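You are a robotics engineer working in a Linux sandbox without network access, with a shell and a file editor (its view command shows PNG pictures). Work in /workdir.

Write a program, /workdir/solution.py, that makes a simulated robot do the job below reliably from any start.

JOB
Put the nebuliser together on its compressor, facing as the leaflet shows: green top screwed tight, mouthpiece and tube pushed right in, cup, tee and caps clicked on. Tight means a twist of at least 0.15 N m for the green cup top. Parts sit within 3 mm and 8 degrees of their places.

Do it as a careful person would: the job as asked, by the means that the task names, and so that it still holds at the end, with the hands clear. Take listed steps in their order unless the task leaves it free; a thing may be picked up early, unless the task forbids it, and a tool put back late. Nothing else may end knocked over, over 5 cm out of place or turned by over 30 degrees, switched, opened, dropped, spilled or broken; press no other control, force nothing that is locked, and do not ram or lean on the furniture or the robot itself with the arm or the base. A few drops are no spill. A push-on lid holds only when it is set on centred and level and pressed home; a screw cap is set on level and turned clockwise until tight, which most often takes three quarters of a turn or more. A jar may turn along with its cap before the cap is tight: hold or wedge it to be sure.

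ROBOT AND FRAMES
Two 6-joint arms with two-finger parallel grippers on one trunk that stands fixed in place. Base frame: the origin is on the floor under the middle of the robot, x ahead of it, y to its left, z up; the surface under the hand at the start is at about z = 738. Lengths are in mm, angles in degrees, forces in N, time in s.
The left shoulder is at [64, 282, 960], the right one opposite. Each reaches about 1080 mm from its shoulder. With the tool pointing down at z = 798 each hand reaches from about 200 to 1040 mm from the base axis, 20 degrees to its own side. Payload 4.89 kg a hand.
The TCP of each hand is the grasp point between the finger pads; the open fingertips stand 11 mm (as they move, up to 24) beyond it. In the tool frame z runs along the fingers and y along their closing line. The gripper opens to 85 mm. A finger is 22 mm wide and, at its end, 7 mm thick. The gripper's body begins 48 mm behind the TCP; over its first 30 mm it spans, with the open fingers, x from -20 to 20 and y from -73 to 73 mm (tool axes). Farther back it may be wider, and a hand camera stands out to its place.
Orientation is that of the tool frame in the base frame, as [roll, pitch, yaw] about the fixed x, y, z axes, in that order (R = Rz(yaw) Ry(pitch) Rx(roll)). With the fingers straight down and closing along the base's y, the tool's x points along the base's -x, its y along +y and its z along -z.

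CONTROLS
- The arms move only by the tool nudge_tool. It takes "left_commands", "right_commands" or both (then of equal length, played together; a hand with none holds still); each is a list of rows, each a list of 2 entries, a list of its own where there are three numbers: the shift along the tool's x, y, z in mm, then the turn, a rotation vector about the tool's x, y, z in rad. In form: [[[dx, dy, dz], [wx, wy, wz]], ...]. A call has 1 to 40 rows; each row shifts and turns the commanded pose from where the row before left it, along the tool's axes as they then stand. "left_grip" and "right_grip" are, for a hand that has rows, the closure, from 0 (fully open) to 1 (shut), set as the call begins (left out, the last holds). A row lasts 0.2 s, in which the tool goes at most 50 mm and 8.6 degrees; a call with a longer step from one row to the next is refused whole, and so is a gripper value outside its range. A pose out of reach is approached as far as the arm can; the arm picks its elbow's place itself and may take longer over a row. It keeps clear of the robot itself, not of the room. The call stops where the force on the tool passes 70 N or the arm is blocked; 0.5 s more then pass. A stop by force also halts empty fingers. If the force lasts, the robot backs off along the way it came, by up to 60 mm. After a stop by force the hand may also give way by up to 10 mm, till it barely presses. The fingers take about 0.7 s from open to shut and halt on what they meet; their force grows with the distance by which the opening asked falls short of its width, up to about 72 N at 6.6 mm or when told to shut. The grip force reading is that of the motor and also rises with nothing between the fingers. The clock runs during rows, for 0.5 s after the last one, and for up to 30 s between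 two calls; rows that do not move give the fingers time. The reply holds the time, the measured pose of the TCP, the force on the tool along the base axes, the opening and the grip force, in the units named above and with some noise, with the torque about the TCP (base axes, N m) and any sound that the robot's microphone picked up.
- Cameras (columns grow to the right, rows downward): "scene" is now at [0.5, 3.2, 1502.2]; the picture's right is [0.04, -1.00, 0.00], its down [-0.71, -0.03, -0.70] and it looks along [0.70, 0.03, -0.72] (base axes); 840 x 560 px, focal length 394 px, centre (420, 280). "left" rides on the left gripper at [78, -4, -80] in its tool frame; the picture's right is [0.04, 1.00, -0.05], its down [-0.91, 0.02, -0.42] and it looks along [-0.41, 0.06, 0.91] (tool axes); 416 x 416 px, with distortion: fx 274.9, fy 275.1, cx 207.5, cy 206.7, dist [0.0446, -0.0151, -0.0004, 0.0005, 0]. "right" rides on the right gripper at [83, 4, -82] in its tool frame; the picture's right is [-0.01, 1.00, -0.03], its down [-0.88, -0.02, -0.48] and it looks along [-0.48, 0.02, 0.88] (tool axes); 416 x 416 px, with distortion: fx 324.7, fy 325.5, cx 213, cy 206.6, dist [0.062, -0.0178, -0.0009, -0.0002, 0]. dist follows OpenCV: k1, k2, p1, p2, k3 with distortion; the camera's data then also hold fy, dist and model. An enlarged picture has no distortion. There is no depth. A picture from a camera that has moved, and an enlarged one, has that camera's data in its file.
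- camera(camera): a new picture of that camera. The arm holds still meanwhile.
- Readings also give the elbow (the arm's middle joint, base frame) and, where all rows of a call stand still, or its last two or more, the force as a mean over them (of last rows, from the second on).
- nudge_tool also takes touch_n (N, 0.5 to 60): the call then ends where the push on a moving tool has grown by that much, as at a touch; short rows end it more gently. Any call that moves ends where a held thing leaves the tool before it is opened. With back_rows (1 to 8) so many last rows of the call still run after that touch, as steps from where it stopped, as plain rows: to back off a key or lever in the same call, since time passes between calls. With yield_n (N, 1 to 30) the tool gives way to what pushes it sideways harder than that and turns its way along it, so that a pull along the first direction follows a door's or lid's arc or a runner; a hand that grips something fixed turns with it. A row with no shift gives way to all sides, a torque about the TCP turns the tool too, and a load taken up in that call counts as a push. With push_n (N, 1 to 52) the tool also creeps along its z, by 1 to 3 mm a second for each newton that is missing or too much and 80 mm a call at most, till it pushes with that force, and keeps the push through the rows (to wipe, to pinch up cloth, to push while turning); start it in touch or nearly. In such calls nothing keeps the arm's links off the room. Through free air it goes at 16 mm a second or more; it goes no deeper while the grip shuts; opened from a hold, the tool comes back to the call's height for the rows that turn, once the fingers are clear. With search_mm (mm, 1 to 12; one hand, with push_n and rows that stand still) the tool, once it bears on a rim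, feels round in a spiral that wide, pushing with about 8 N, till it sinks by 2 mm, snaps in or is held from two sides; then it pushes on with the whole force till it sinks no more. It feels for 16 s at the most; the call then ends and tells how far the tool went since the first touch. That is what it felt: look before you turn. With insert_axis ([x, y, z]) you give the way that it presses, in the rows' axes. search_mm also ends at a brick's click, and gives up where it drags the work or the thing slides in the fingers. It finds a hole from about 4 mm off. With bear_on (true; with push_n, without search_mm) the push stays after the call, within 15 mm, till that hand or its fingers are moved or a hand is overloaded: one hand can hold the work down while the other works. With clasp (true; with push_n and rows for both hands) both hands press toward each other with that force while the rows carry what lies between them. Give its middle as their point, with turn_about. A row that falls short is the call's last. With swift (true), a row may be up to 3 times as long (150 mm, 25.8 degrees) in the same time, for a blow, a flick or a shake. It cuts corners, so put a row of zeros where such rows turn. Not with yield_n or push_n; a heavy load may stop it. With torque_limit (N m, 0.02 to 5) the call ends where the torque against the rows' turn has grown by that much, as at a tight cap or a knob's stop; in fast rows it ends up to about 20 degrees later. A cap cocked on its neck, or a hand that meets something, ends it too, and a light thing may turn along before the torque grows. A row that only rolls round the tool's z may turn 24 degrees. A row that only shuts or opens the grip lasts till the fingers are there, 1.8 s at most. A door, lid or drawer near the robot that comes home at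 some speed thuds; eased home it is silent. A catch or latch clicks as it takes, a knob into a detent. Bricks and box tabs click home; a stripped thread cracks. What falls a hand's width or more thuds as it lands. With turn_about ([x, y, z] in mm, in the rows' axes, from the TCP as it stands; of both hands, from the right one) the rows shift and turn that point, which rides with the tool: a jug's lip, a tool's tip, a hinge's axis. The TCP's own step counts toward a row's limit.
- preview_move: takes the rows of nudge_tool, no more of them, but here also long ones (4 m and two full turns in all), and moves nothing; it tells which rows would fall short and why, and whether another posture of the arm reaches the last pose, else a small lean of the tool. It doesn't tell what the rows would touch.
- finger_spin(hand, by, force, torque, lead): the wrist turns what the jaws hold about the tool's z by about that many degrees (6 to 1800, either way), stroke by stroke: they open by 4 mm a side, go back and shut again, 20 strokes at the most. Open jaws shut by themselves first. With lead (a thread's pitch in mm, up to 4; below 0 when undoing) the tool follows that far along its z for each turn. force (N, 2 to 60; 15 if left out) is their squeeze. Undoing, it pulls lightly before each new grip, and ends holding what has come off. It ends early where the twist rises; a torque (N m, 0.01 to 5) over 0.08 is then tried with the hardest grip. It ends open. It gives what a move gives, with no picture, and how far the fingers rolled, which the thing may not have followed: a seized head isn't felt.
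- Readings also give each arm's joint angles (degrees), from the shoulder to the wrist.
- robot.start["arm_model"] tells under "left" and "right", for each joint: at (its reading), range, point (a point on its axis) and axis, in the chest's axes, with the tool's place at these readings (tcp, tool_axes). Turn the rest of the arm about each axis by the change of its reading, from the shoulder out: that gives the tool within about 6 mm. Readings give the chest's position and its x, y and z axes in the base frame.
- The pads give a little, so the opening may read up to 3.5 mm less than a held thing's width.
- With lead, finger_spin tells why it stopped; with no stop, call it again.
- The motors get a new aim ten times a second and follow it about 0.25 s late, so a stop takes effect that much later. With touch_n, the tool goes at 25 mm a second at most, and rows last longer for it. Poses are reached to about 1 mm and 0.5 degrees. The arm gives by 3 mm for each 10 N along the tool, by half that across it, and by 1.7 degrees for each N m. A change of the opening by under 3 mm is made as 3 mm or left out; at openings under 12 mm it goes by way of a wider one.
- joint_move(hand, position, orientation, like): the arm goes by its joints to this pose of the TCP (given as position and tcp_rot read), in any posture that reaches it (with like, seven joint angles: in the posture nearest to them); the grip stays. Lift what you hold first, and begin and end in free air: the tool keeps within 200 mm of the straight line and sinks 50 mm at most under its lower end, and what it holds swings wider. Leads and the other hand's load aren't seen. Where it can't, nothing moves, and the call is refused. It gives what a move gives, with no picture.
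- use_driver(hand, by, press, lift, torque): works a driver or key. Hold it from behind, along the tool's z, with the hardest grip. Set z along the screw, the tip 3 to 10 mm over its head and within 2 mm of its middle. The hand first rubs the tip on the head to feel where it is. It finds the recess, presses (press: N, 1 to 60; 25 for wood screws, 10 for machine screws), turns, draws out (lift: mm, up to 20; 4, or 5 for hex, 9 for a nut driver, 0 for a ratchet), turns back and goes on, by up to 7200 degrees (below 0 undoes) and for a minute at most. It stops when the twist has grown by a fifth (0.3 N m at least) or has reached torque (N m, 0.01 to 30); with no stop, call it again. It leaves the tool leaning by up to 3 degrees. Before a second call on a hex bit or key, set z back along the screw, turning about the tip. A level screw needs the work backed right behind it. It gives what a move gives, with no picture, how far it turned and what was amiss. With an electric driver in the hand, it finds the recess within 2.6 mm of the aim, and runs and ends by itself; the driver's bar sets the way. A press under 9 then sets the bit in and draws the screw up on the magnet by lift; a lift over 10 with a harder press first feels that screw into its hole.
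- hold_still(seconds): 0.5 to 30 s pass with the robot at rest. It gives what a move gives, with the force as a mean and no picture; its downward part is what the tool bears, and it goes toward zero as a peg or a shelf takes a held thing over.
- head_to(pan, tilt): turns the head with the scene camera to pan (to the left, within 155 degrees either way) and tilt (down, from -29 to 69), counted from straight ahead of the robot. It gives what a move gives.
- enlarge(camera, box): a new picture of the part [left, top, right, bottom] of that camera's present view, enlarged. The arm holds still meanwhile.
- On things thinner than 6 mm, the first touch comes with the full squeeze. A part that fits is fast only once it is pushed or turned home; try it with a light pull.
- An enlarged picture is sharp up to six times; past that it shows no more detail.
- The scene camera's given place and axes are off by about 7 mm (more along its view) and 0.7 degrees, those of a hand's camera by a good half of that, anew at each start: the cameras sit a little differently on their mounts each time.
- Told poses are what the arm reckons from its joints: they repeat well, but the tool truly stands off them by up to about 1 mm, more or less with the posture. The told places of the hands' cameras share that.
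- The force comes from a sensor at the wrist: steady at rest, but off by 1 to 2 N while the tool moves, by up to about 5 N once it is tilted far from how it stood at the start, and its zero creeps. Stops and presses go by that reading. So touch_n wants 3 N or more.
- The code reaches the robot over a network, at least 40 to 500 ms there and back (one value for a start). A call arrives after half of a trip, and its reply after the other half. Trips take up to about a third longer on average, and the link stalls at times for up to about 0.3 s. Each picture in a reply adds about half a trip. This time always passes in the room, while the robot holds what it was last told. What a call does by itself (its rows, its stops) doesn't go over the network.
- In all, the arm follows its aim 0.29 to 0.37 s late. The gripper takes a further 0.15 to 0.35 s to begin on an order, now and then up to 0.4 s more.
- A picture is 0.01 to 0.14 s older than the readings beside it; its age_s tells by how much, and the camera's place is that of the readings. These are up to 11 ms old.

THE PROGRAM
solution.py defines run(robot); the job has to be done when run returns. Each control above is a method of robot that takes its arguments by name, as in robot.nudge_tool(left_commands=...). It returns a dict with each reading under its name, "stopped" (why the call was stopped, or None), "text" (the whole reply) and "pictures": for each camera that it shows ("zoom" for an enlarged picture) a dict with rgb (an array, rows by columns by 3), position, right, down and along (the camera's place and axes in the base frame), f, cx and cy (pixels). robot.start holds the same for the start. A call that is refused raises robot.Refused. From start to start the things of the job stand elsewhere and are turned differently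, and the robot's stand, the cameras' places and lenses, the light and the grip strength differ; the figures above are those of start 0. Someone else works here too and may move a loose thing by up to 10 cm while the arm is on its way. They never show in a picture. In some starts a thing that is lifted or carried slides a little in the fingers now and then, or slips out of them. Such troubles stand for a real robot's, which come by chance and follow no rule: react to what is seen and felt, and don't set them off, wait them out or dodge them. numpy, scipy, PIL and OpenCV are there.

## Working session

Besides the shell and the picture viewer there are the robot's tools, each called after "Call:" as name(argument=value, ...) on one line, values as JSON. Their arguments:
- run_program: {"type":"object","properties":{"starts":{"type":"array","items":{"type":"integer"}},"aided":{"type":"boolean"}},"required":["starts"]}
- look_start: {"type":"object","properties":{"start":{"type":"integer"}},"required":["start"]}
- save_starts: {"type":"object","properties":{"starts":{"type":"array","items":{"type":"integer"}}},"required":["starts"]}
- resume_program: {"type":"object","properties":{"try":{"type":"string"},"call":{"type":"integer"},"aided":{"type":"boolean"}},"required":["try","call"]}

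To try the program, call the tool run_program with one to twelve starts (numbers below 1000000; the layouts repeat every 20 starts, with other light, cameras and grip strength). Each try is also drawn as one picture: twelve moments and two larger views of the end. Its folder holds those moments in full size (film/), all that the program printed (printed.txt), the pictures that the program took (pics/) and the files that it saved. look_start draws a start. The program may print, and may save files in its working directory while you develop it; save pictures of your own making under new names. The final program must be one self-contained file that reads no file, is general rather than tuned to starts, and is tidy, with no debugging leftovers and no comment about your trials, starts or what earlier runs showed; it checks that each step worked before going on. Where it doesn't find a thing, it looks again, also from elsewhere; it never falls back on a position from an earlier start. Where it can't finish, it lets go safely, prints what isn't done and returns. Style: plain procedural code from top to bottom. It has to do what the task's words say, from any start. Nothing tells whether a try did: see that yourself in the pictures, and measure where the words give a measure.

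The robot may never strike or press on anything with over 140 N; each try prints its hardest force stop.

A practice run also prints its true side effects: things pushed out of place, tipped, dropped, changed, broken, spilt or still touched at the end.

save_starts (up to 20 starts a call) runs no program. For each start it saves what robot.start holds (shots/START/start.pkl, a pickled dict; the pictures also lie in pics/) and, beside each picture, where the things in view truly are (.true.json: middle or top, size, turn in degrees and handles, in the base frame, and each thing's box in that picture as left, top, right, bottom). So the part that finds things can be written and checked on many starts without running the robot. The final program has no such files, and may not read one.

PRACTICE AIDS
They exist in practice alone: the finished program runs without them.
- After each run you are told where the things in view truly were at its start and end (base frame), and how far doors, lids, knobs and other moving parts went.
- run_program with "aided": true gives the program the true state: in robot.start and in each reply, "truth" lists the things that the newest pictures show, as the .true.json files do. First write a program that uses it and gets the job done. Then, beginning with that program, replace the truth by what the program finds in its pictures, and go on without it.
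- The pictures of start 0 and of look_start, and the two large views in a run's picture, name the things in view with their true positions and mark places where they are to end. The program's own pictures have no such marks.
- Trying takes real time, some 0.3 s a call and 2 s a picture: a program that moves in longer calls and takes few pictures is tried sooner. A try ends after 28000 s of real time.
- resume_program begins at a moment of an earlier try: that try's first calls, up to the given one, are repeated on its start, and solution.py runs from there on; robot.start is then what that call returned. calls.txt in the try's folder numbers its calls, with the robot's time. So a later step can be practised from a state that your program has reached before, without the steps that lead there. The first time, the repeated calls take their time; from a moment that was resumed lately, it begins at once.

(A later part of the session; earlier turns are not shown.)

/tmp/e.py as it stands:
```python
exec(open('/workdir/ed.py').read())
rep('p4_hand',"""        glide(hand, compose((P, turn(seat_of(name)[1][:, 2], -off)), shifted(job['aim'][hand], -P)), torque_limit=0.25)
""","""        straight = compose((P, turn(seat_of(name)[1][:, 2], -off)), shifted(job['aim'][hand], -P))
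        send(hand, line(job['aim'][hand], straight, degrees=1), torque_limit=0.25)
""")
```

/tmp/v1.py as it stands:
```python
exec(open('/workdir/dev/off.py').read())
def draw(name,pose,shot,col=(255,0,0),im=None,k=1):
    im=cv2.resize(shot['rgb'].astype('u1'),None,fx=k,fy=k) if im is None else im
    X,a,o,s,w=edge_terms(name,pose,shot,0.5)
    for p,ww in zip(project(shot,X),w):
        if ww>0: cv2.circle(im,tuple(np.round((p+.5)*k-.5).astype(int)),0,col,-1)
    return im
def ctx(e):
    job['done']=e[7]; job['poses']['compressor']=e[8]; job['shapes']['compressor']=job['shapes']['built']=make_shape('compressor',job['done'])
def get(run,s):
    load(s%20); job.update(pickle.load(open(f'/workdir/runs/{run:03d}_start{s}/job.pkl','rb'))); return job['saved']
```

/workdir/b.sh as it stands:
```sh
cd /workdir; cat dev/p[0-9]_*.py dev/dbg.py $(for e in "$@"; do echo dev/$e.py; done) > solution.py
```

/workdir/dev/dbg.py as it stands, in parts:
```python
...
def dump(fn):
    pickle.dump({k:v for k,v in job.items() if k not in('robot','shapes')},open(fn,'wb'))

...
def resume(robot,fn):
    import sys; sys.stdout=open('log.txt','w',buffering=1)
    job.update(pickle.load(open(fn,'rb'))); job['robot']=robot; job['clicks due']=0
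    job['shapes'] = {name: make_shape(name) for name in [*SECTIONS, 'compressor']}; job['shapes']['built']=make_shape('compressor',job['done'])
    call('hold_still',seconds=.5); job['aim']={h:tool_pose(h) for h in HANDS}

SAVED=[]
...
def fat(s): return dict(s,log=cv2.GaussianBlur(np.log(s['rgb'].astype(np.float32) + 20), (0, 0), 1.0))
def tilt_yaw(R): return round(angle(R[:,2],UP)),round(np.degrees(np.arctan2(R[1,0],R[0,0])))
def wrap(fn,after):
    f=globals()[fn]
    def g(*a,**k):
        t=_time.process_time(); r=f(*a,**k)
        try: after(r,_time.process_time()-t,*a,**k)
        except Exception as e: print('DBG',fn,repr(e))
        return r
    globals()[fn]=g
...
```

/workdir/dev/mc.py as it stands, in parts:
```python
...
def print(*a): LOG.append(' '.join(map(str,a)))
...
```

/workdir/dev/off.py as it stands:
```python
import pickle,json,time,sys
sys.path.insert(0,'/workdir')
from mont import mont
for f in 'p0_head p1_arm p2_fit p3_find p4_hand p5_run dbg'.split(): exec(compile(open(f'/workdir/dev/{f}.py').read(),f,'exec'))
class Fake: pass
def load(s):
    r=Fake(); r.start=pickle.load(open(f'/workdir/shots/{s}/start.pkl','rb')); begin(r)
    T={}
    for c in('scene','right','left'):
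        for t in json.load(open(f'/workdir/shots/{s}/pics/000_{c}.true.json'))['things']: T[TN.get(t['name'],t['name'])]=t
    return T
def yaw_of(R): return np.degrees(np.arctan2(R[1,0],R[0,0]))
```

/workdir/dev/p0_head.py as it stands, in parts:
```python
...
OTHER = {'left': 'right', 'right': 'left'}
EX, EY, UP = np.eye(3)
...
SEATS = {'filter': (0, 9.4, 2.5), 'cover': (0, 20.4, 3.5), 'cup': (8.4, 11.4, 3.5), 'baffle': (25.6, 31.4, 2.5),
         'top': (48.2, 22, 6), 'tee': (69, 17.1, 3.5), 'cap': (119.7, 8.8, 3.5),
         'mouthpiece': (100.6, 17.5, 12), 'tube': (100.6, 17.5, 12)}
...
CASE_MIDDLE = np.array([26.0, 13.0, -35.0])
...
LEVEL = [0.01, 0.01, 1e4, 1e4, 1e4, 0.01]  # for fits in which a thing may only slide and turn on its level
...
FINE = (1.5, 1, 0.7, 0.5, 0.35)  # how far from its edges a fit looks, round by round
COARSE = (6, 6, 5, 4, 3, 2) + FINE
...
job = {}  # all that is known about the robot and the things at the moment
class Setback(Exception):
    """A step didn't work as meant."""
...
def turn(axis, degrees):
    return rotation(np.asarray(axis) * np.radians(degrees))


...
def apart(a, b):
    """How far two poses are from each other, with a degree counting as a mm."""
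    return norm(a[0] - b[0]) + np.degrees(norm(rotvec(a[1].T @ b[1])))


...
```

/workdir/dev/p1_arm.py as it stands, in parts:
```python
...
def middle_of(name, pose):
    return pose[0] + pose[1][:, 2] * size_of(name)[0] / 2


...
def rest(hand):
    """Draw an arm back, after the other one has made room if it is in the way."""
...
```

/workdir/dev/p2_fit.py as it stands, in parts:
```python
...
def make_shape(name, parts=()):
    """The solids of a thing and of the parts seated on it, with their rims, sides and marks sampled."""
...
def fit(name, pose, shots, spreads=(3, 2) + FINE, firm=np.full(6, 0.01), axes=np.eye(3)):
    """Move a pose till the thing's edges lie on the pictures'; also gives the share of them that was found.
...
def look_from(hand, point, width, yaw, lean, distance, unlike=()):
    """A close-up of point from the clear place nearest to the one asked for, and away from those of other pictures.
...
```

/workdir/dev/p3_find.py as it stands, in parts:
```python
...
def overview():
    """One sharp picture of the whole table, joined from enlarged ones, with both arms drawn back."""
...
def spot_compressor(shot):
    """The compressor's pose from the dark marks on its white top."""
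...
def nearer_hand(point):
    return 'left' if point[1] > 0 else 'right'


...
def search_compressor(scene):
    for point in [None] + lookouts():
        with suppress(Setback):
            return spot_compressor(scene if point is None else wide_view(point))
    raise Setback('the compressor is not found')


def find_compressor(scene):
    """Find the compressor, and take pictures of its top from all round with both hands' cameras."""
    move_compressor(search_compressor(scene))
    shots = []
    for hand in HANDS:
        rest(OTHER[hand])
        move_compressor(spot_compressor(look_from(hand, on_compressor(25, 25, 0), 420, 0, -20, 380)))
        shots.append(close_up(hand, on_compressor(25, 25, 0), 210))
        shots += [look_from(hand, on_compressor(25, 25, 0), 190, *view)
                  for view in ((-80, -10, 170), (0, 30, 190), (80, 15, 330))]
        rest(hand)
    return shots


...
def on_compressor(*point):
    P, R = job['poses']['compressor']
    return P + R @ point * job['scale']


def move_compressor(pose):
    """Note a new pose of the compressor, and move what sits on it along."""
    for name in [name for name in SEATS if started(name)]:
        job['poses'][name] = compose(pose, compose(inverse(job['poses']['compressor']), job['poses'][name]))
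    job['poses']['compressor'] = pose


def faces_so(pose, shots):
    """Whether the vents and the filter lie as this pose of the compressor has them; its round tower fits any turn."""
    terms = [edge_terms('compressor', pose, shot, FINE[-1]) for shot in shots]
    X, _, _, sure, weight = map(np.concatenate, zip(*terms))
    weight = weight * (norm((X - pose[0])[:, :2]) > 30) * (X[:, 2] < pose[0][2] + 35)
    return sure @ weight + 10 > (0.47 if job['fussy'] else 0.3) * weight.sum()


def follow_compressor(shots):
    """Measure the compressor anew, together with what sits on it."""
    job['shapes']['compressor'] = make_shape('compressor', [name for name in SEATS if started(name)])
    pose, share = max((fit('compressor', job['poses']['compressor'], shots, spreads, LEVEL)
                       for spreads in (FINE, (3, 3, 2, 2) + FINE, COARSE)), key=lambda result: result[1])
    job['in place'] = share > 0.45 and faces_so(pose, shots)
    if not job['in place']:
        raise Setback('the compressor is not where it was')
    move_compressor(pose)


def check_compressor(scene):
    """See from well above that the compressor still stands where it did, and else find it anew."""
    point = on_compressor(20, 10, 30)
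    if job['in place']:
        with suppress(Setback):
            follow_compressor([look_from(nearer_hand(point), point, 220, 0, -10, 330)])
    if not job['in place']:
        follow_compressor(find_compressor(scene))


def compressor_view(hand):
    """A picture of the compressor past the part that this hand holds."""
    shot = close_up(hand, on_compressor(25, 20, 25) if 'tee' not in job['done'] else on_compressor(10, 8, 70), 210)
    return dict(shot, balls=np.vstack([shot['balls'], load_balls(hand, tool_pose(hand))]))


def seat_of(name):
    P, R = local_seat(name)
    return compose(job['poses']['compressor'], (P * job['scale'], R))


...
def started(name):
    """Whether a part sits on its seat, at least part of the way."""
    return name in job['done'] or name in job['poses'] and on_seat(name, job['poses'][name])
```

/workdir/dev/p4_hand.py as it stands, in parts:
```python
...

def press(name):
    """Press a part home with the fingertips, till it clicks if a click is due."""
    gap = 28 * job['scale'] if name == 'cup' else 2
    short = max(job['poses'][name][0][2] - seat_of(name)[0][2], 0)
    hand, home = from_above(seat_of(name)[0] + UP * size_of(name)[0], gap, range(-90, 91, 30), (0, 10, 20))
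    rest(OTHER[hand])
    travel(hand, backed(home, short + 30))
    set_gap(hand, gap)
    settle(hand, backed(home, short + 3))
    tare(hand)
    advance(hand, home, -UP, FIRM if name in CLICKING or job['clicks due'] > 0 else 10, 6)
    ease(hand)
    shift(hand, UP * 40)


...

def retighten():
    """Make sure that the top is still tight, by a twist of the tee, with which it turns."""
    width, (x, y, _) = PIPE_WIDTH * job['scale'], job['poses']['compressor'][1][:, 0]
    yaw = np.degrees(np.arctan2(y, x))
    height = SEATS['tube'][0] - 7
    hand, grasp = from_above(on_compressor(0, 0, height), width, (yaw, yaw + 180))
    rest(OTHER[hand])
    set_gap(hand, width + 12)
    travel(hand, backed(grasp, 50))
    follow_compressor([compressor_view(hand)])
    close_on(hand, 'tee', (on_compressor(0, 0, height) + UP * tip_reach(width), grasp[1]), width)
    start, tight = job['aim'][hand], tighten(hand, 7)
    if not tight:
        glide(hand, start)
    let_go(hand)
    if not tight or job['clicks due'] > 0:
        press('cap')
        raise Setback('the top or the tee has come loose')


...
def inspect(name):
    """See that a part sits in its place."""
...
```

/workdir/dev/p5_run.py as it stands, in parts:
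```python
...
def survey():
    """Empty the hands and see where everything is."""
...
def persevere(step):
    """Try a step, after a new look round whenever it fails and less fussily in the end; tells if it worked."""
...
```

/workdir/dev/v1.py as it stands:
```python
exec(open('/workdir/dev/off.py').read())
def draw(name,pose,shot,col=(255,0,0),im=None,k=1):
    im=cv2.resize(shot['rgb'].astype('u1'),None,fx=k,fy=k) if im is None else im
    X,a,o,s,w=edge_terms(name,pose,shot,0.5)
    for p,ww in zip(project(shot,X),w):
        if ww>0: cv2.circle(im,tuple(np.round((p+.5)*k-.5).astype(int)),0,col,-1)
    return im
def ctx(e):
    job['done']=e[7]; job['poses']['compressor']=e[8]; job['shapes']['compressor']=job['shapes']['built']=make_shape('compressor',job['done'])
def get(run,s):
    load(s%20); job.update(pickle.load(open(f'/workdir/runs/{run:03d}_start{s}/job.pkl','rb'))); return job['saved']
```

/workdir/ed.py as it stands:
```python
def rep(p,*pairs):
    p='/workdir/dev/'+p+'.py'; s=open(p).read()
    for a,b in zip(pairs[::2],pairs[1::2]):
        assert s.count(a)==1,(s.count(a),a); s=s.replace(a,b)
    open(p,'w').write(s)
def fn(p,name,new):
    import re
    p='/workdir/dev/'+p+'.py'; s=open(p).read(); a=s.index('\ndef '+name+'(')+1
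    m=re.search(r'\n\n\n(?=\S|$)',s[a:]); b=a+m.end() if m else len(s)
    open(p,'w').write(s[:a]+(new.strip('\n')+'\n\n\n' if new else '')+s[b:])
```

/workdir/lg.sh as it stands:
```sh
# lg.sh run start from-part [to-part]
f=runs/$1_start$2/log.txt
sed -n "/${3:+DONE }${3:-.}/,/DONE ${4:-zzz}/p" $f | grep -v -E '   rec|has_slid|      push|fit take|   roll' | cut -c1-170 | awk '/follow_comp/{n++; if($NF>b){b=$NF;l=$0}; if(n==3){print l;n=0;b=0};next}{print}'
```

View /tmp/m.png

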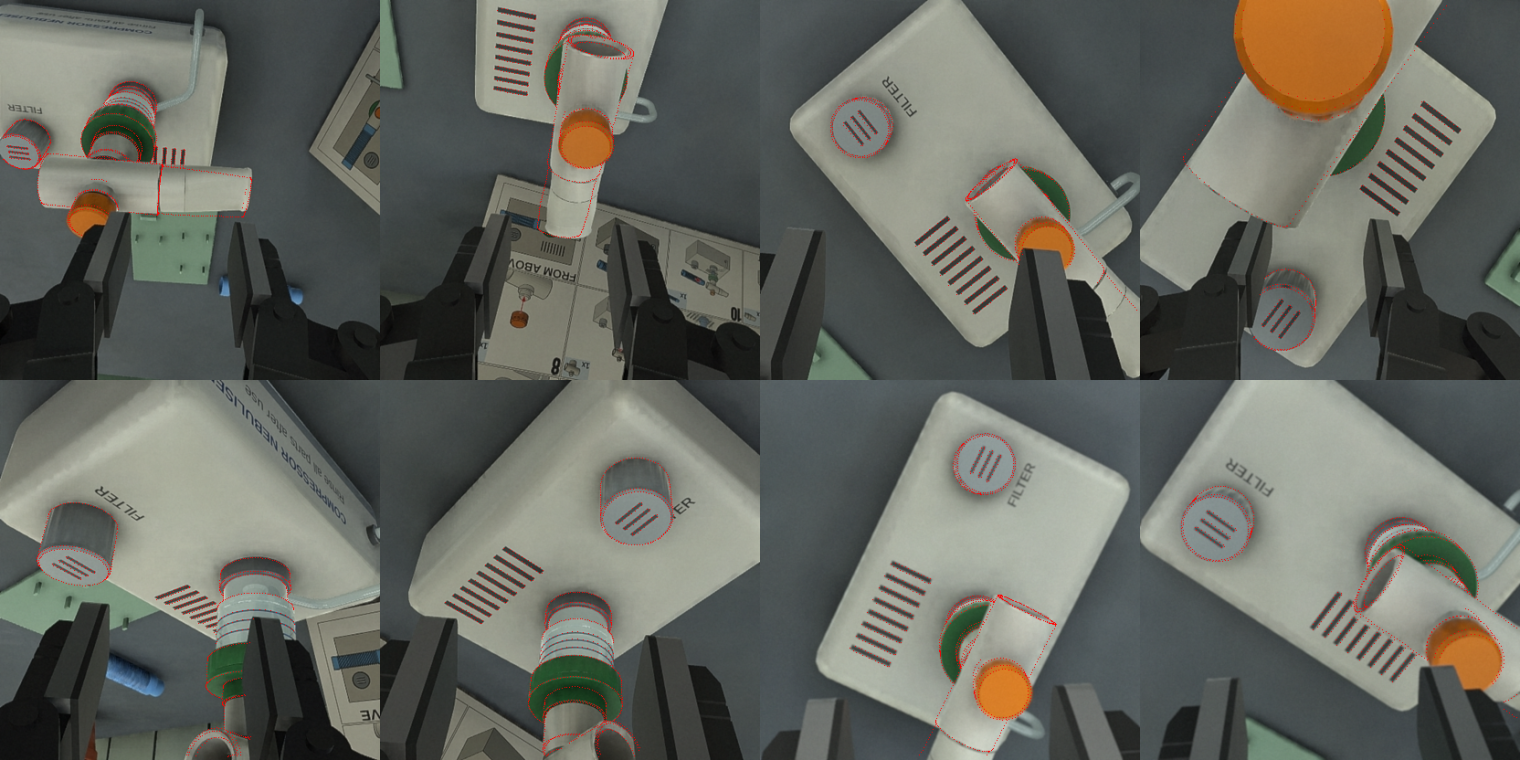

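```bash
cd /workdir; cat > /tmp/w7.py <<'E'
exec(open('/workdir/dev/v1.py').read())
S=get(45,415)
print(job['table colour'], job['room']['leaflet'][0])
pp=place_pattern; ims=[]
def place_pattern(cells,patches,yaws,h):
    R=[(pp(cells,patches,[y],h),y) for y in range(0,360,6)]
    R.sort(key=lambda r:-r[0][1]); b=R[0]
    o=[r for r in R if abs((r[1]-b[1]+180)%360-180)>20][0]
    print(b[1],b[0][0][0],'%.3f'%b[0][1],'| other',o[1],o[0][0][0],'%.3f'%o[0][1])
    ims.append(cv2.cvtColor(cv2.resize(((cells[130:290,360:520][::-1,::-1]+1)*127).astype('u1'),(320,320)),cv2.COLOR_GRAY2BGR))
    return b[0]
sh=[fat(e[1]) for e in S if e[0]=='spot'][:3]
for s in sh: spot_compressor(s)
cv2.imwrite('/tmp/m.png',np.hstack(ims+[cv2.resize(s['rgb'][:,:,::-1],(320,320)) for s in sh[1:]]))
E
python3 /tmp/w7.py; sed -n 1025,1140p runs/043_start415/calls.txt | grep -v preview | awk '{printf "%s%d ",substr($4,1,1),$2}'; echo; sed -n 1310,1340p runs/043_start415/calls.txt | awk '{printf "%s%d ",substr($4,1,1),$2}'; echo; tail -115 runs/045_start415/calls.txt | grep -v preview | awk '{printf "%s%d ",substr($4,1,1),$2}'
```

```text
{'scene': array([ 4.66, -0.08, -0.  ], dtype=float32), 'left': array([ 4.71, -0.07,  0.  ], dtype=float32), 'right': array([ 4.73, -0.08,  0.02], dtype=float32)} [926.37 140.95 891.39]
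186 [636. -14. 815.] 0.709 | other 6 [560. -48. 815.] 0.487
186 [642. -12. 815.] 0.472 | other 6 [592. -42. 815.] 0.453
186 [642. -16. 815.] 0.540 | other 12 [592. -42. 815.] 0.507
c1384 e1384 e1384 e1385 e1385 e1386 e1386 n1393 n1395 e1395 n1399 e1399 n1403 n1404 e1405 n1408 n1409 e1409 n1415 n1416 e1416 n1420 n1423 n1425 e1425 n1428 e1429 n1433 n1434 e1434 n1438 n1439 e1440 n1444 n1445 e1445 n1450 c1467 e1468 e1468 e1469 e1469 e1469 e1470 n1476 n1477 e1478 n1481 e1481 n1485 n1486 e1487 n1490 n1491 e1491 n1497 n1498 e1498 n1502 n1506 n1508 e1509 n1512 e1512 n1516 n1517 e1518 n1522 n1523 e1523 n1527 n1529 e1529 n1534 c1551 e1551 
p1775 n1780 c1797 e1797 e1798 e1798 e1799 e1799 e1800 p1803 p1803 n1806 n1807 e1807 n1810 e1811 p1811 p1811 n1815 p1815 n1817 p1817 n1818 p1818 p1819 n1821 n1824 c1824 e1825 e1825 e1826 
n1406 c1406 e1407 e1407 e1407 e1408 e1408 e1409 n1415 n1416 e1416 n1420 e1420 n1425 n1426 e1426 n1432 n1433 e1433 n1437 n1439 e1439 n1443 n1446 n1447 e1448 n1451 e1452 n1456 n1457 e1457 n1462 n1463 e1463 n1467 n1468 e1469 n1473 c1493 e1494 e1494 e1495 e1495 e1496 e1496 n1502 n1503 e1503 n1506 e1507 n1511 n1513 e1513 n1518 n1520 e1520 n1524 n1525 e1525 n1529 n1534 n1535 e1535 n1538 e1539 n1544 n1545 e1545 n1550 n1551 e1551 n1555 n1556 e1557 n1562 
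```

View /tmp/m.png

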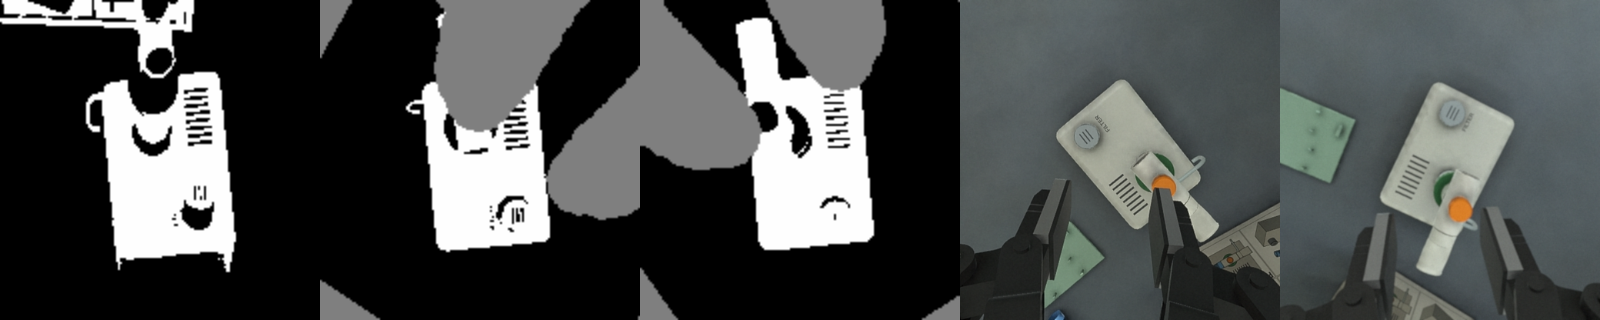

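```bash
cd /workdir; cat > /tmp/e53.py <<'E'
exec(open('/workdir/ed.py').read())
rep('p3_find','''    """Find the compressor, and take pictures of its top from all round with both hands' cameras."""''',
'''    """Find the bare compressor, and take pictures of its top from all round with both hands' cameras."""''')
fn('p3_find','follow_compressor','''
def follow_compressor(shots, guesses=()):
    """Measure the compressor anew, together with what sits on it, near its last pose or one of the guesses."""
    job['shapes']['compressor'] = make_shape('compressor', [name for name in SEATS if started(name)])
    fits = [fit('compressor', guess, shots, spreads, LEVEL) for guess in (job['poses']['compressor'], *guesses)
            for spreads in (FINE, (3, 3, 2, 2) + FINE, COARSE)]
    pose, share = max(fits, key=lambda result: result[1])
    job['in place'] = share > 0.45 and faces_so(pose, shots)
    if not job['in place']:
        raise Setback('the compressor is not where it was')
    move_compressor(pose)


def either_way(pose):
    """A pose of the compressor, and the one with its case turned end for end; parts on it hide the marks that tell."""
    P, R = pose
    return [pose, (P + R @ (CASE_MIDDLE * [2, 2, 0]) * job['scale'], R @ turn(UP, 180))]
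''')
fn('p3_find','check_compressor','''
def check_compressor(scene):
    """See that the compressor stands where it did, and else find it anew, from too high to touch what sits on it."""
    point = on_compressor(20, 10, 30)
    if job['in place']:
        with suppress(Setback):
            follow_compressor([look_from(nearer_hand(point), point, 220, 0, -10, 330)])
    if not job['in place']:
        guesses = either_way(search_compressor(scene))
        point = (guesses[0][0] + guesses[1][0]) / 2 + UP * 30
        hand = nearer_hand(point)
        rest(OTHER[hand])
        with suppress(Setback):
            guesses += either_way(spot_compressor(look_from(hand, point, 420, 0, -20, 360)))
        follow_compressor([look_from(hand, point, 230, yaw, -15, 340) for yaw in (-60, 60)], guesses)
''')
rep('p4_hand','''def retighten():''','''def has_swung(name):
    """Whether a part in the tee has swung aside with it, the way that undoes the top."""
    offset = middle_of(name, job['poses'][name]) - middle_of(name, seat_of(name))
    return np.cross(seat_of(name)[1][:, 2], offset)[2] > 2


def retighten():''')
rep('p5_run','''        press(name)
    else:
''','''        press(name)
    elif again and has_swung(name):
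        retighten()
    else:
''')
E
python3 /tmp/e53.py; cat dev/p[0-9]_*.py | awk 'length>120'
cat > dev/e27.py <<'E'

def run(robot):
    resume(robot, '/workdir/runs/044_start415/job_mouthpiece.pkl')
    job['done'].pop()
    wrap('spot_compressor', lambda r, t, s: (print('  spot', s['camera'], r[0], tilt_yaw(r[1]))))
    wrap('faces_so', lambda r, t, p, s: print('  faces', r, p[0], tilt_yaw(p[1])))
    try:
        with suppress(Setback):
            inspect('mouthpiece')
        job['in place'] = False
        survey()
        print('swung', has_swung('mouthpiece'))
        print([persevere(step) for step in ('mouthpiece', 'tube', 'last check')])
    finally:
        job['saved'] = SAVED; dump('job.pkl')
E
cat > dev/e28.py <<'E'

_put_on = put_on
RNG = np.random.default_rng(1)
def put_on(name):
    _put_on(name)
    if name in ('cup', 'baffle', 'cap'):
        return
    scene = overview()
    true = job['poses']['compressor']
    keep = dict(job['poses'])
    move_compressor((true[0] + turn(UP, RNG.uniform(0, 360)) @ EX * RNG.choice([0, 40, 90]), turn(UP, RNG.choice([-70, -25, 25, 180])) @ true[1]))
    try:
        check_compressor(scene)
        print('REFIND', name, '%.1f' % apart(true, job['poses']['compressor']))
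    except Setback as e:
        print('REFIND', name, 'FAILED', e)
    job['poses'], job['in place'] = keep, True
wrap('spot_compressor', lambda r, t, s: (print('  spot', s['camera'], r[0], tilt_yaw(r[1]))))
E
sh b.sh e27
```

```text
(no output)
```

Call:
resume_program(try="043_start415", call=1024)

```text
start 415: the program ran to its end; ended at 1714 s after 208 calls; force stops 0; side effects: the hand isn't clear of nb valve; picture: runs/046_start415/film.png
truly, at the start (base frame, mm): nebuliser compressor middle [618.0, -19.0, 791.0], turned -173.0 degrees; felt filter middle [765.0, 177.0, 758.0], turned -111.0 degrees; blue jet baffle middle [468.0, 196.0, 769.0], turned -157.0 degrees; mouthpiece middle [668.0, -278.0, 764.0], turned -21.0 degrees; ribbed tube middle [831.0, -278.0, 760.0], turned -179.0 degrees; filter cover middle [722.0, -114.0, 759.0], turned 19.0 degrees; nebuliser cup middle [504.0, 294.0, 766.0], turned 41.0 degrees; green cup top middle [382.0, 226.0, 766.0], turned -40.0 degrees; white tee piece middle [576.0, 165.0, 761.0], turned -104.0 degrees; orange valve cap middle [460.0, -132.0, 754.0], turned 95.0 degrees; drying rack middle [700.0, -231.0, 756.0], turned -82.0 degrees; nebuliser leaflet middle [916.0, 142.0, 878.0], turned -93.0 degrees
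truly, at the end (base frame, mm): nebuliser compressor middle [617.0, -19.0, 791.0], turned -176.0 degrees; mouthpiece middle [685.0, -9.0, 911.0], turned -175.0 degrees; ribbed tube middle [571.0, -18.0, 910.0], turned -176.0 degrees; filter cover middle [562.0, -56.0, 826.0], turned 3.0 degrees; nebuliser cup middle [640.0, -13.0, 846.0], turned 147.0 degrees; green cup top middle [640.0, -13.0, 878.0], turned 175.0 degrees; white tee piece middle [640.0, -13.0, 909.0], turned -175.0 degrees; orange valve cap middle [640.0, -13.0, 935.0], turned 101.0 degrees; drying rack middle [700.0, -231.0, 756.0], turned -82.0 degrees; nebuliser leaflet middle [916.0, 142.0, 878.0], turned -93.0 degrees
```

```bash
cd /workdir && grep -v -E "   rec|      push|has_slid|fit take" runs/046_start415/log.txt | awk '/follow_comp/{printf "%s ",$NF; next}{print substr($0,1,130)}' | head -48; sh b.sh e28
```

```text
0.60 0.63 0.63   faces True [640.48 -12.6  815.  ] (0, -174)
   fit inspect mouthpiece d [-0.4  0.1  0.3] [-4.1 -0.5 -0.1] 0.47 [ 0.1 -0.3  0.4] ax [0.8 0.2] yaw 2.1
   fit inspect mouthpiece d [0.5 0.2 0.2] [-4.2 -0.5 -0. ] 0.47 [ 0.2 -0.3  0.4] ax [0.7 0.2] yaw 2.2
   fit inspect mouthpiece d [ 0.1  1.  -1.2] [-0.2  1.8 -3.2] 0.78 [0.7 1.5 0.5] ax [ 4.2 -1.8] yaw -2.4
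  spot scene [636. -14. 815.] (0, -174)
  spot right [646. -16. 815.] (0, -174)
0.59 0.59 0.59 0.34 0.59 0.59 0.07 0.08 0.09 0.33 0.47 0.59 0.09 0.08 0.11   faces True [639.94 -12.54 815.  ] (0, -174)
swung True
0.59 0.58 0.58   faces True [640.44 -12.71 815.  ] (0, -175)
  grip tee 0.8 82.3
  adv 53 10 short 0.0 F 12.0 aside 2.4
    roll 1 T 0.11 z 0.0 [-2.3 -1.1 12.4]
    roll 1 T 0.11 z 0.0 [-2.1 -1.1 12.2]
    roll 1 T 0.23 z 0.0 [-1.9 -1.6 11.9]
    roll 1 T 0.67 z 0.0 [-1.6 -1.7 11.7]
0.61 0.61 0.61   faces True [640.11 -12.28 815.01] (0, -175)
   fit inspect mouthpiece d [-0.2 -0.9 -0.3] [-1.2 -2.1 -0.4] 0.76 [-0.1  0.3  0.9] ax [ 0.6 -0.4] yaw -0.1
   fit inspect mouthpiece d [-0.1 -0.5 -0.3] [-1.1 -2.1 -0.4] 0.76 [-0.1  0.4  0.9] ax [ 0.6 -0.4] yaw -0.2
   fit inspect mouthpiece d [ 1.3 -0.9 -0.9] [-0.1 -0.2  2.4] 0.78 [-0.9  2.2  0.9] ax [ 1.8 -2.2] yaw -2.0
DONE mouthpiece 71 1507.1 
OFF right 11 [-5.2   4.4  -0.57] [ 0.2 -0.3 -0.9] [-7.1, -23.3, 0.0, 104.6, 81.6, 89.8, -6.2] 
  plan 76 tube seat right lean 0>1 tip [ 0.1 -7.5 54.4] room 8.0
  grip tube 0.1 83.1
0.72 0.72 0.72   faces True [640.73 -12.69 815.01] (0, -175)
  grip tee -0.6 83.2
  brace left [ 0.7   0.46 -0.54] [ 0.7 -0.6 -0.5]
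  adv 149 22 short -0.4 F 27.4 aside 5.5
  adv 151 28 short -0.3 F 29.6 aside 3.1
0.64 0.64 0.64   faces True [639.74 -12.37 815.01] (0, -175)
   fit inspect tube d [-0.1  0.3 -0.1] [ 0.2 -0.6 -0.3] 0.73 [-0.1  0.1  0.3] ax [ 0.2 -0.4] yaw -0.7
   fit inspect tube d [-0.3 -0.9 -0.1] [ 0.2 -0.5 -0.3] 0.73 [-0.1  0.1  0.3] ax [ 0.2 -0.4] yaw -0.6
   fit inspect tube d [-0.5 -0.9  0.4] [ 0.5 -0.   0.1] 0.74 [-0.1 -0.   0.2] ax [ 0.2 -0.4] yaw -0.1
DONE tube 185 1667.2 
0.64 0.64 0.64   faces True [639.93 -12.45 815.01] (0, -175)
  grip tee -0.3 83.3
  adv 202 10 short -0.1 F 12.5 aside 1.7
    roll 1 T 0.20 z 0.0 [ 0.7 -0.9 12.5]
    roll 1 T 0.64 z 0.0 [-0.8 -1.4 12.8]
[True, True, True]
```

Call:
run_program(starts=[915,926,918,902,910,913])

```text
start 915: the program ran to its end; ended at 2057 s after 1546 calls; force stops 0; side effects: none; picture: runs/047_start915/film.png
truly, at the start (base frame, mm): nebuliser compressor middle [618.0, -19.0, 791.0], turned -173.0 degrees; felt filter middle [765.0, 177.0, 758.0], turned -111.0 degrees; blue jet baffle middle [468.0, 196.0, 769.0], turned -157.0 degrees; mouthpiece middle [668.0, -278.0, 764.0], turned -21.0 degrees; ribbed tube middle [831.0, -278.0, 760.0], turned -179.0 degrees; filter cover middle [722.0, -114.0, 759.0], turned 19.0 degrees; nebuliser cup middle [504.0, 294.0, 766.0], turned 41.0 degrees; green cup top middle [382.0, 226.0, 766.0], turned -40.0 degrees; white tee piece middle [554.0, 162.0, 761.0], turned -119.0 degrees; orange valve cap middle [460.0, -132.0, 754.0], turned 95.0 degrees; drying rack middle [700.0, -231.0, 756.0], turned -82.0 degrees
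truly, at the end (base frame, mm): nebuliser compressor middle [619.0, -16.0, 791.0], turned -177.0 degrees; felt filter middle [563.0, -51.0, 824.0], turned -140.0 degrees; blue jet baffle middle [642.0, -10.0, 860.0], turned -167.0 degrees; mouthpiece middle [686.0, -8.0, 911.0], turned -177.0 degrees; ribbed tube middle [573.0, -15.0, 910.0], turned -176.0 degrees; filter cover middle [563.0, -52.0, 826.0], turned 3.0 degrees; nebuliser cup middle [642.0, -10.0, 846.0], turned 137.0 degrees; green cup top middle [642.0, -10.0, 878.0], turned 174.0 degrees; white tee piece middle [642.0, -10.0, 909.0], turned -177.0 degrees; orange valve cap middle [642.0, -10.0, 934.0], turned 99.0 degrees
mouthpiece: the mouthpiece is askew
mouthpiece: the mouthpiece is askew
The nebuliser is put together.

start 926: the program ran to its end; ended at 1739 s after 1423 calls; force stops 0; side effects: none; picture: runs/047_start926/film.png
truly, at the start (base frame, mm): nebuliser compressor middle [771.0, -146.0, 791.0], turned 84.0 degrees; felt filter middle [957.0, 197.0, 758.0], turned 169.0 degrees; blue jet baffle middle [661.0, -3.0, 769.0], turned 2.0 degrees; mouthpiece middle [746.0, -324.0, 765.0], turned -119.0 degrees; ribbed tube middle [808.0, -444.0, 763.0], turned -4.0 degrees; filter cover middle [568.0, -439.0, 760.0], turned -55.0 degrees; nebuliser cup middle [751.0, 38.0, 767.0], turned 180.0 degrees; green cup top middle [675.0, 248.0, 766.0], turned -43.0 degrees; white tee piece middle [864.0, 7.0, 762.0], turned 4.0 degrees; orange valve cap middle [637.0, -299.0, 754.0], turned 157.0 degrees; drying rack middle [757.0, -362.0, 756.0], turned -119.0 degrees
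truly, at the end (base frame, mm): nebuliser compressor middle [774.0, -145.0, 791.0], turned 81.0 degrees; felt filter middle [750.0, -83.0, 825.0], turned 147.0 degrees; blue jet baffle middle [774.0, -169.0, 861.0], turned -6.0 degrees; mouthpiece middle [767.0, -214.0, 912.0], turned 81.0 degrees; ribbed tube middle [785.0, -100.0, 913.0], turned 81.0 degrees; filter cover middle [750.0, -83.0, 827.0], turned -99.0 degrees; nebuliser cup middle [774.0, -169.0, 847.0], turned 141.0 degrees; green cup top middle [774.0, -169.0, 879.0], turned -148.0 degrees; white tee piece middle [774.0, -169.0, 910.0], turned 81.0 degrees; orange valve cap middle [774.0, -169.0, 936.0], turned 164.0 degrees
The nebuliser is put together.

start 918: the program ran to its end; ended at 1813 s after 1422 calls; force stops 0; side effects: none; picture: runs/047_start918/film.png
truly, at the start (base frame, mm): nebuliser compressor middle [777.0, -66.0, 784.0], turned 177.0 degrees; felt filter middle [581.0, 193.0, 748.0], turned 127.0 degrees; blue jet baffle middle [690.0, 137.0, 760.0], turned 173.0 degrees; mouthpiece middle [753.0, -279.0, 755.0], turned -33.0 degrees; ribbed tube middle [885.0, -356.0, 751.0], turned 52.0 degrees; filter cover middle [685.0, -360.0, 750.0], turned 115.0 degrees; nebuliser cup middle [799.0, 453.0, 757.0], turned -115.0 degrees; green cup top middle [570.0, -286.0, 757.0], turned -32.0 degrees; white tee piece middle [740.0, 93.0, 752.0], turned -105.0 degrees; orange valve cap middle [890.0, 125.0, 744.0], turned -53.0 degrees; drying rack middle [806.0, -253.0, 746.0], turned -95.0 degrees
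truly, at the end (base frame, mm): nebuliser compressor middle [717.0, -18.0, 784.0], turned -173.0 degrees; felt filter middle [659.0, -61.0, 821.0], turned 119.0 degrees; blue jet baffle middle [742.0, -11.0, 860.0], turned 166.0 degrees; mouthpiece middle [791.0, -6.0, 916.0], turned -175.0 degrees; ribbed tube middle [667.0, -16.0, 915.0], turned -176.0 degrees; filter cover middle [659.0, -61.0, 823.0], turned -175.0 degrees; nebuliser cup middle [742.0, -10.0, 845.0], turned 176.0 degrees; green cup top middle [742.0, -10.0, 880.0], turned -157.0 degrees; white tee piece middle [742.0, -10.0, 913.0], turned 4.0 degrees; orange valve cap middle [742.0, -10.0, 941.0], turned -81.0 degrees
filter: the compressor is not measured well
cup: the cup slipped out of the fingers
The nebuliser is put together.

start 902: the program ran to its end; ended at 1774 s after 1231 calls; force stops 0; side effects: none; picture: runs/047_start902/film.png
truly, at the start (base frame, mm): nebuliser compressor middle [647.0, -8.0, 791.0], turned 143.0 degrees; felt filter middle [587.0, -193.0, 754.0], turned -42.0 degrees; blue jet baffle middle [506.0, 406.0, 767.0], turned -29.0 degrees; mouthpiece middle [708.0, -247.0, 762.0], turned -95.0 degrees; ribbed tube middle [863.0, -151.0, 757.0], turned 153.0 degrees; filter cover middle [879.0, 36.0, 756.0], turned -10.0 degrees; nebuliser cup middle [527.0, 139.0, 769.0], turned -82.0 degrees; green cup top middle [541.0, 256.0, 763.0], turned 28.0 degrees; white tee piece middle [660.0, 212.0, 758.0], turned -58.0 degrees; orange valve cap middle [859.0, 242.0, 749.0], turned -176.0 degrees; drying rack middle [736.0, -281.0, 751.0], turned -95.0 degrees
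truly, at the end (base frame, mm): nebuliser compressor middle [648.0, -7.0, 791.0], turned 143.0 degrees; blue jet baffle middle [671.0, -19.0, 870.0], turned -94.0 degrees; mouthpiece middle [712.0, -50.0, 927.0], turned 143.0 degrees; ribbed tube middle [609.0, 27.0, 927.0], turned 143.0 degrees; filter cover middle [573.0, 2.0, 831.0], turned -36.0 degrees; nebuliser cup middle [672.0, -19.0, 854.0], turned -84.0 degrees; green cup top middle [672.0, -19.0, 890.0], turned -145.0 degrees; white tee piece middle [671.0, -19.0, 925.0], turned -37.0 degrees; orange valve cap middle [671.0, -19.0, 954.0], turned 160.0 degrees
The nebuliser is put together.

start 910: the program ran to its end; ended at 2039 s after 1344 calls; force stops 0; side effects: none; picture: runs/047_start910/film.png
truly, at the start (base frame, mm): nebuliser compressor middle [680.0, -77.0, 785.0], turned -4.0 degrees; felt filter middle [522.0, -287.0, 748.0], turned -129.0 degrees; blue jet baffle middle [532.0, 102.0, 761.0], turned 121.0 degrees; mouthpiece middle [664.0, -308.0, 752.0], turned -85.0 degrees; ribbed tube middle [902.0, -173.0, 751.0], turned -107.0 degrees; filter cover middle [809.0, -152.0, 750.0], turned 145.0 degrees; nebuliser cup middle [587.0, 126.0, 758.0], turned -179.0 degrees; green cup top middle [653.0, 392.0, 757.0], turned 130.0 degrees; white tee piece middle [828.0, 108.0, 752.0], turned 159.0 degrees; orange valve cap middle [700.0, 240.0, 744.0], turned -147.0 degrees; drying rack middle [715.0, -389.0, 746.0], turned -59.0 degrees
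truly, at the end (base frame, mm): nebuliser compressor middle [680.0, -80.0, 785.0], turned -6.0 degrees; blue jet baffle middle [653.0, -81.0, 863.0], turned 115.0 degrees; mouthpiece middle [604.0, -76.0, 919.0], turned -6.0 degrees; ribbed tube middle [730.0, -90.0, 919.0], turned -6.0 degrees; filter cover middle [748.0, -51.0, 825.0], turned 173.0 degrees; nebuliser cup middle [653.0, -82.0, 847.0], turned -61.0 degrees; green cup top middle [653.0, -82.0, 883.0], turned -56.0 degrees; white tee piece middle [653.0, -82.0, 917.0], turned -6.0 degrees; orange valve cap middle [653.0, -82.0, 945.0], turned -166.0 degrees
The nebuliser is put together.

start 913: the program ran to its end; ended at 1844 s after 1396 calls; force stops 0; side effects: none; picture: runs/047_start913/film.png
truly, at the start (base frame, mm): nebuliser compressor middle [707.0, 60.0, 792.0], turned -106.0 degrees; felt filter middle [493.0, -85.0, 758.0], turned -178.0 degrees; blue jet baffle middle [547.0, 228.0, 770.0], turned -106.0 degrees; mouthpiece middle [761.0, -105.0, 766.0], turned -79.0 degrees; ribbed tube middle [874.0, -129.0, 764.0], turned 158.0 degrees; filter cover middle [592.0, 458.0, 760.0], turned 170.0 degrees; nebuliser cup middle [517.0, 57.0, 767.0], turned -49.0 degrees; green cup top middle [578.0, -90.0, 767.0], turned -14.0 degrees; white tee piece middle [716.0, 313.0, 762.0], turned 92.0 degrees; orange valve cap middle [864.0, 375.0, 754.0], turned 116.0 degrees; drying rack middle [795.0, -128.0, 756.0], turned -79.0 degrees
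truly, at the end (base frame, mm): nebuliser compressor middle [762.0, 111.0, 792.0], turned -107.0 degrees; blue jet baffle middle [765.0, 135.0, 864.0], turned -108.0 degrees; mouthpiece middle [779.0, 179.0, 916.0], turned -108.0 degrees; ribbed tube middle [743.0, 68.0, 916.0], turned -108.0 degrees; filter cover middle [776.0, 44.0, 829.0], turned 73.0 degrees; nebuliser cup middle [765.0, 135.0, 850.0], turned -47.0 degrees; green cup top middle [765.0, 135.0, 883.0], turned 176.0 degrees; white tee piece middle [765.0, 135.0, 914.0], turned 72.0 degrees; orange valve cap middle [765.0, 135.0, 940.0], turned 103.0 degrees
filter: the compressor is not measured well
The nebuliser is put together.
```

```bash
cd /workdir; cat dev/p[0-9]_*.py > keep/src047.py; for d in runs/047_*; do echo $d $(awk '/follow_comp/{if($NF>b)b=$NF; n++} /spot scene/{b=0;n=0} /REFIND/{printf "%s %s(%s,%d) ",$2,$3,b,n} /DONE/{b=0;n=0}' $d/log.txt); done; sh lg.sh 047 915 cap mouthpiece | cut -c1-135
```

```text
runs/047_start902 filter 0.4(0.69,15) cover 0.7(0.71,15) top 0.8(0.75,15) tee 0.7(0.70,15) mouthpiece 0.6(0.69,15) tube 0.4(0.67,15)
runs/047_start910 filter 0.6(0.68,15) cover 0.6(0.63,15) top 0.5(0.68,15) tee 0.6(0.61,15) mouthpiece 0.6(0.63,15) tube 0.7(0.62,15)
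runs/047_start913 filter 0.6(0.67,15) cover 0.6(0.66,15) top 0.3(0.71,15) tee 0.8(0.66,15) mouthpiece 0.7(0.70,15) tube 0.6(0.70,15)
runs/047_start915 filter 1.7(0.69,15) cover 0.7(0.66,15) top 1.2(0.68,15) tee 0.4(0.62,15) mouthpiece 0.6(0.64,15) tube 0.4(0.58,15)
runs/047_start918 filter 0.6(0.72,15) cover 0.6(0.64,15) top 0.4(0.70,15) tee 0.8(0.65,15) mouthpiece 0.5(0.65,15) tube 0.3(0.66,15)
runs/047_start926 filter 1.0(0.69,15) cover 0.9(0.70,15) top 0.4(0.72,15) tee 0.4(0.68,15) mouthpiece 0.7(0.67,15) tube 0.7(0.68,15)
DONE cap 937 1218.9 
  plan 940 mouthpiece seat right lean 12>2 tip [-0.  -5.  33.4] room 8.0
  grip mouthpiece 0.0 41.8
   fit follow_compressor compressor d [ 0.3  1.1 -0. ] [ 0. -0.  0.] 0.74 
  grip tee -0.8 48.8
  brace left [-0.97  0.09 -0.24] [ 0.1 -0.2 -1. ]
  adv 1002 22 short -1.1 F 22.7 aside 1.0
  adv 1006 28 short -0.9 F 31.6 aside 1.3
   fit follow_compressor compressor d [0.  0.3 0. ] [-0.   0.  -0.7] 0.65 
   fit inspect mouthpiece d [-0.1 -0.2 -0.2] [-2.3 -9.8 -0.1] 0.74 [0.  0.2 0.2] ax [0.5 0.7] yaw 10.3
   fit inspect mouthpiece d [-0.1 -0.2 -0.2] [-2.3 -9.8 -0.1] 0.74 [0.  0.2 0.2] ax [0.5 0.7] yaw 10.3
   fit inspect mouthpiece d [ 0.3 -0.1  0.5] [-2.9 -9.7 -0.3] 0.76 [-0.1  1.1 -0. ] ax [0.7 0.1] yaw 10.3
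  plan 1044 mouthpiece seat right lean 10>10 tip [-0.  -6.6 36.2] room 8.0
  grip mouthpiece 0.7 41.4
   ! 1060 stopped in row 4 (right hand): the torque grew by the amount asked; the commanded pose is now the measured one
   fit follow_compressor compressor d [-0.  -0.1  0. ] [-0.   0.  -0.1] 0.65 
   fit inspect mouthpiece d [-0.2 -0.1 -0.2] [ 0.6  0.1 -0.2] 0.76 [0.1 0.3 0.1] ax [0.1 0.6] yaw 7.7
   fit inspect mouthpiece d [ 0.3  1.4 -0.3] [ 0.6  0.1 -0.2] 0.76 [0.1 0.3 0.1] ax [0.1 0.5] yaw 7.7
   fit inspect mouthpiece d [ 0.3  1.6 -0.5] [ 0.3 -0.1  0.1] 0.78 [ 0.   1.2 -0.1] ax [ 0.1 -0.1] yaw 8.0
mouthpiece: the mouthpiece is askew
   fit follow_compressor compressor d [ 0.8 -0.2  0. ] [-0.   0.   0.1] 0.73 
  plan 1090 mouthpiece seat left lean 8>8 tip [-0.  -7.5 36.2] room 8.0
  grip mouthpiece 0.7 40.3
  grip tee -0.8 48.9
  brace right [-0.87  0.16 -0.47] [-0.1 -0.8  0. ]
  adv 1127 22 short -0.0 F 25.7 aside 0.8
  adv 1130 28 short 0.1 F 32.1 aside 1.9
  adv 1141 52 short -0.3 F 53.8 aside 3.4
   fit follow_compressor compressor d [0.2 1.2 0. ] [ 0.  -0.  -0.1] 0.69 
   fit inspect mouthpiece d [-0.3 -0.2  0. ] [-0.1 -0.3 -0. ] 0.78 [-0.2  0.   0.3] ax [0.1 0.3] yaw 8.1
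   fit inspect mouthpiece d [ 0.7 -0.1 -0.2] [-0.1 -0.3 -0. ] 0.78 [-0.2  0.   0.3] ax [0.1 0.3] yaw 8.1
   fit inspect mouthpiece d [ 1.1 -0.4  1. ] [ 0.  -1.  -0.4] 0.78 [-0.2  0.2  0.1] ax [0.1 0.5] yaw 8.0
  plan 1192 mouthpiece seat left lean 8>8 tip [-0.  -7.4 36.2] room 8.0
  grip mouthpiece 0.7 49.3
   ! 1205 stopped in row 4 (left hand): the torque grew by the amount asked; the commanded pose is now the measured one
   fit follow_compressor compressor d [ 0.1 -0.  -0. ] [ 0.  -0.  -0.2] 0.67 
   fit inspect mouthpiece d [-0.3 -0.1  0.3] [-0.  -0.   0.2] 0.78 [-0.1 -0.2  0.4] ax [-0.2  0. ] yaw 6.9
   fit inspect mouthpiece d [0.7 0.  0.1] [-0.  -0.   0.2] 0.78 [-0.1 -0.2  0.4] ax [-0.2  0. ] yaw 6.9
   fit inspect mouthpiece d [0.6 1.5 1.1] [-0.1 -1.2  0.1] 0.78 [-0.3 -1.3  0.5] ax [0. 1.] yaw 7.1
mouthpiece: the mouthpiece is askew
   fit follow_compressor compressor d [ 0.3 -1.3 -0. ] [-0.   0.   0.1] 0.72 
  plan 1235 mouthpiece seat right lean 7>7 tip [-0.  -7.5 36.3] room 8.0
  grip mouthpiece 0.7 41.0
  grip tee -0.8 48.8
  brace left [-0.87  0.16 -0.46] [-0.4  3.2 -0.2]
  adv 1268 22 short 0.1 F 24.4 aside 1.2
  adv 1269 28 short 0.1 F 29.7 aside 1.6
  adv 1278 52 short -0.2 F 52.4 aside 0.7
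   fit follow_compressor compressor d [-0.  -0.3  0. ] [-0.   0.  -1.1] 0.67 
   fit inspect mouthpiece d [-0.2 -0.1 -0.2] [ 0.5 -0.2 -0.3] 0.77 [0.1 0.2 0.1] ax [0.2 0.6] yaw 7.4
   fit inspect mouthpiece d [ 0.1  1.1 -0.2] [ 0.5 -0.2 -0.3] 0.77 [0.1 0.2 0.1] ax [0.2 0.6] yaw 7.4
   fit inspect mouthpiece d [-0.   1.3 -0.7] [ 0.1 -0.3 -1. ] 0.77 [ 0.1  0.8 -0.1] ax [0.3 0.3] yaw 7.5
  plan 1324 mouthpiece seat right lean 7>7 tip [-0.  -7.5 36.2] room 8.0
  grip mouthpiece 0.7 40.0
   ! 1336 stopped in row 4 (right hand): the torque grew by the amount asked; the commanded pose is now the measured one
   fit follow_compressor compressor d [-0.  -0.1  0. ] [ 0.  -0.  -0.2] 0.64 
   fit inspect mouthpiece d [-0.1 -0.  -0.3] [ 0.5  0.  -0.2] 0.76 [0.1 0.3 0. ] ax [0.1 0.5] yaw 5.4
   fit inspect mouthpiece d [ 0.3  1.6 -0.4] [ 0.5 -0.  -0.1] 0.76 [0.1 0.3 0. ] ax [0.1 0.5] yaw 5.5
   fit inspect mouthpiece d [ 0.1  1.9 -0.9] [ 0.3 -0.3 -0.5] 0.78 [-0.2  1.5 -0.2] ax [ 0.2 -0.3] yaw 5.8
DONE mouthpiece 1348 1750.5 
```

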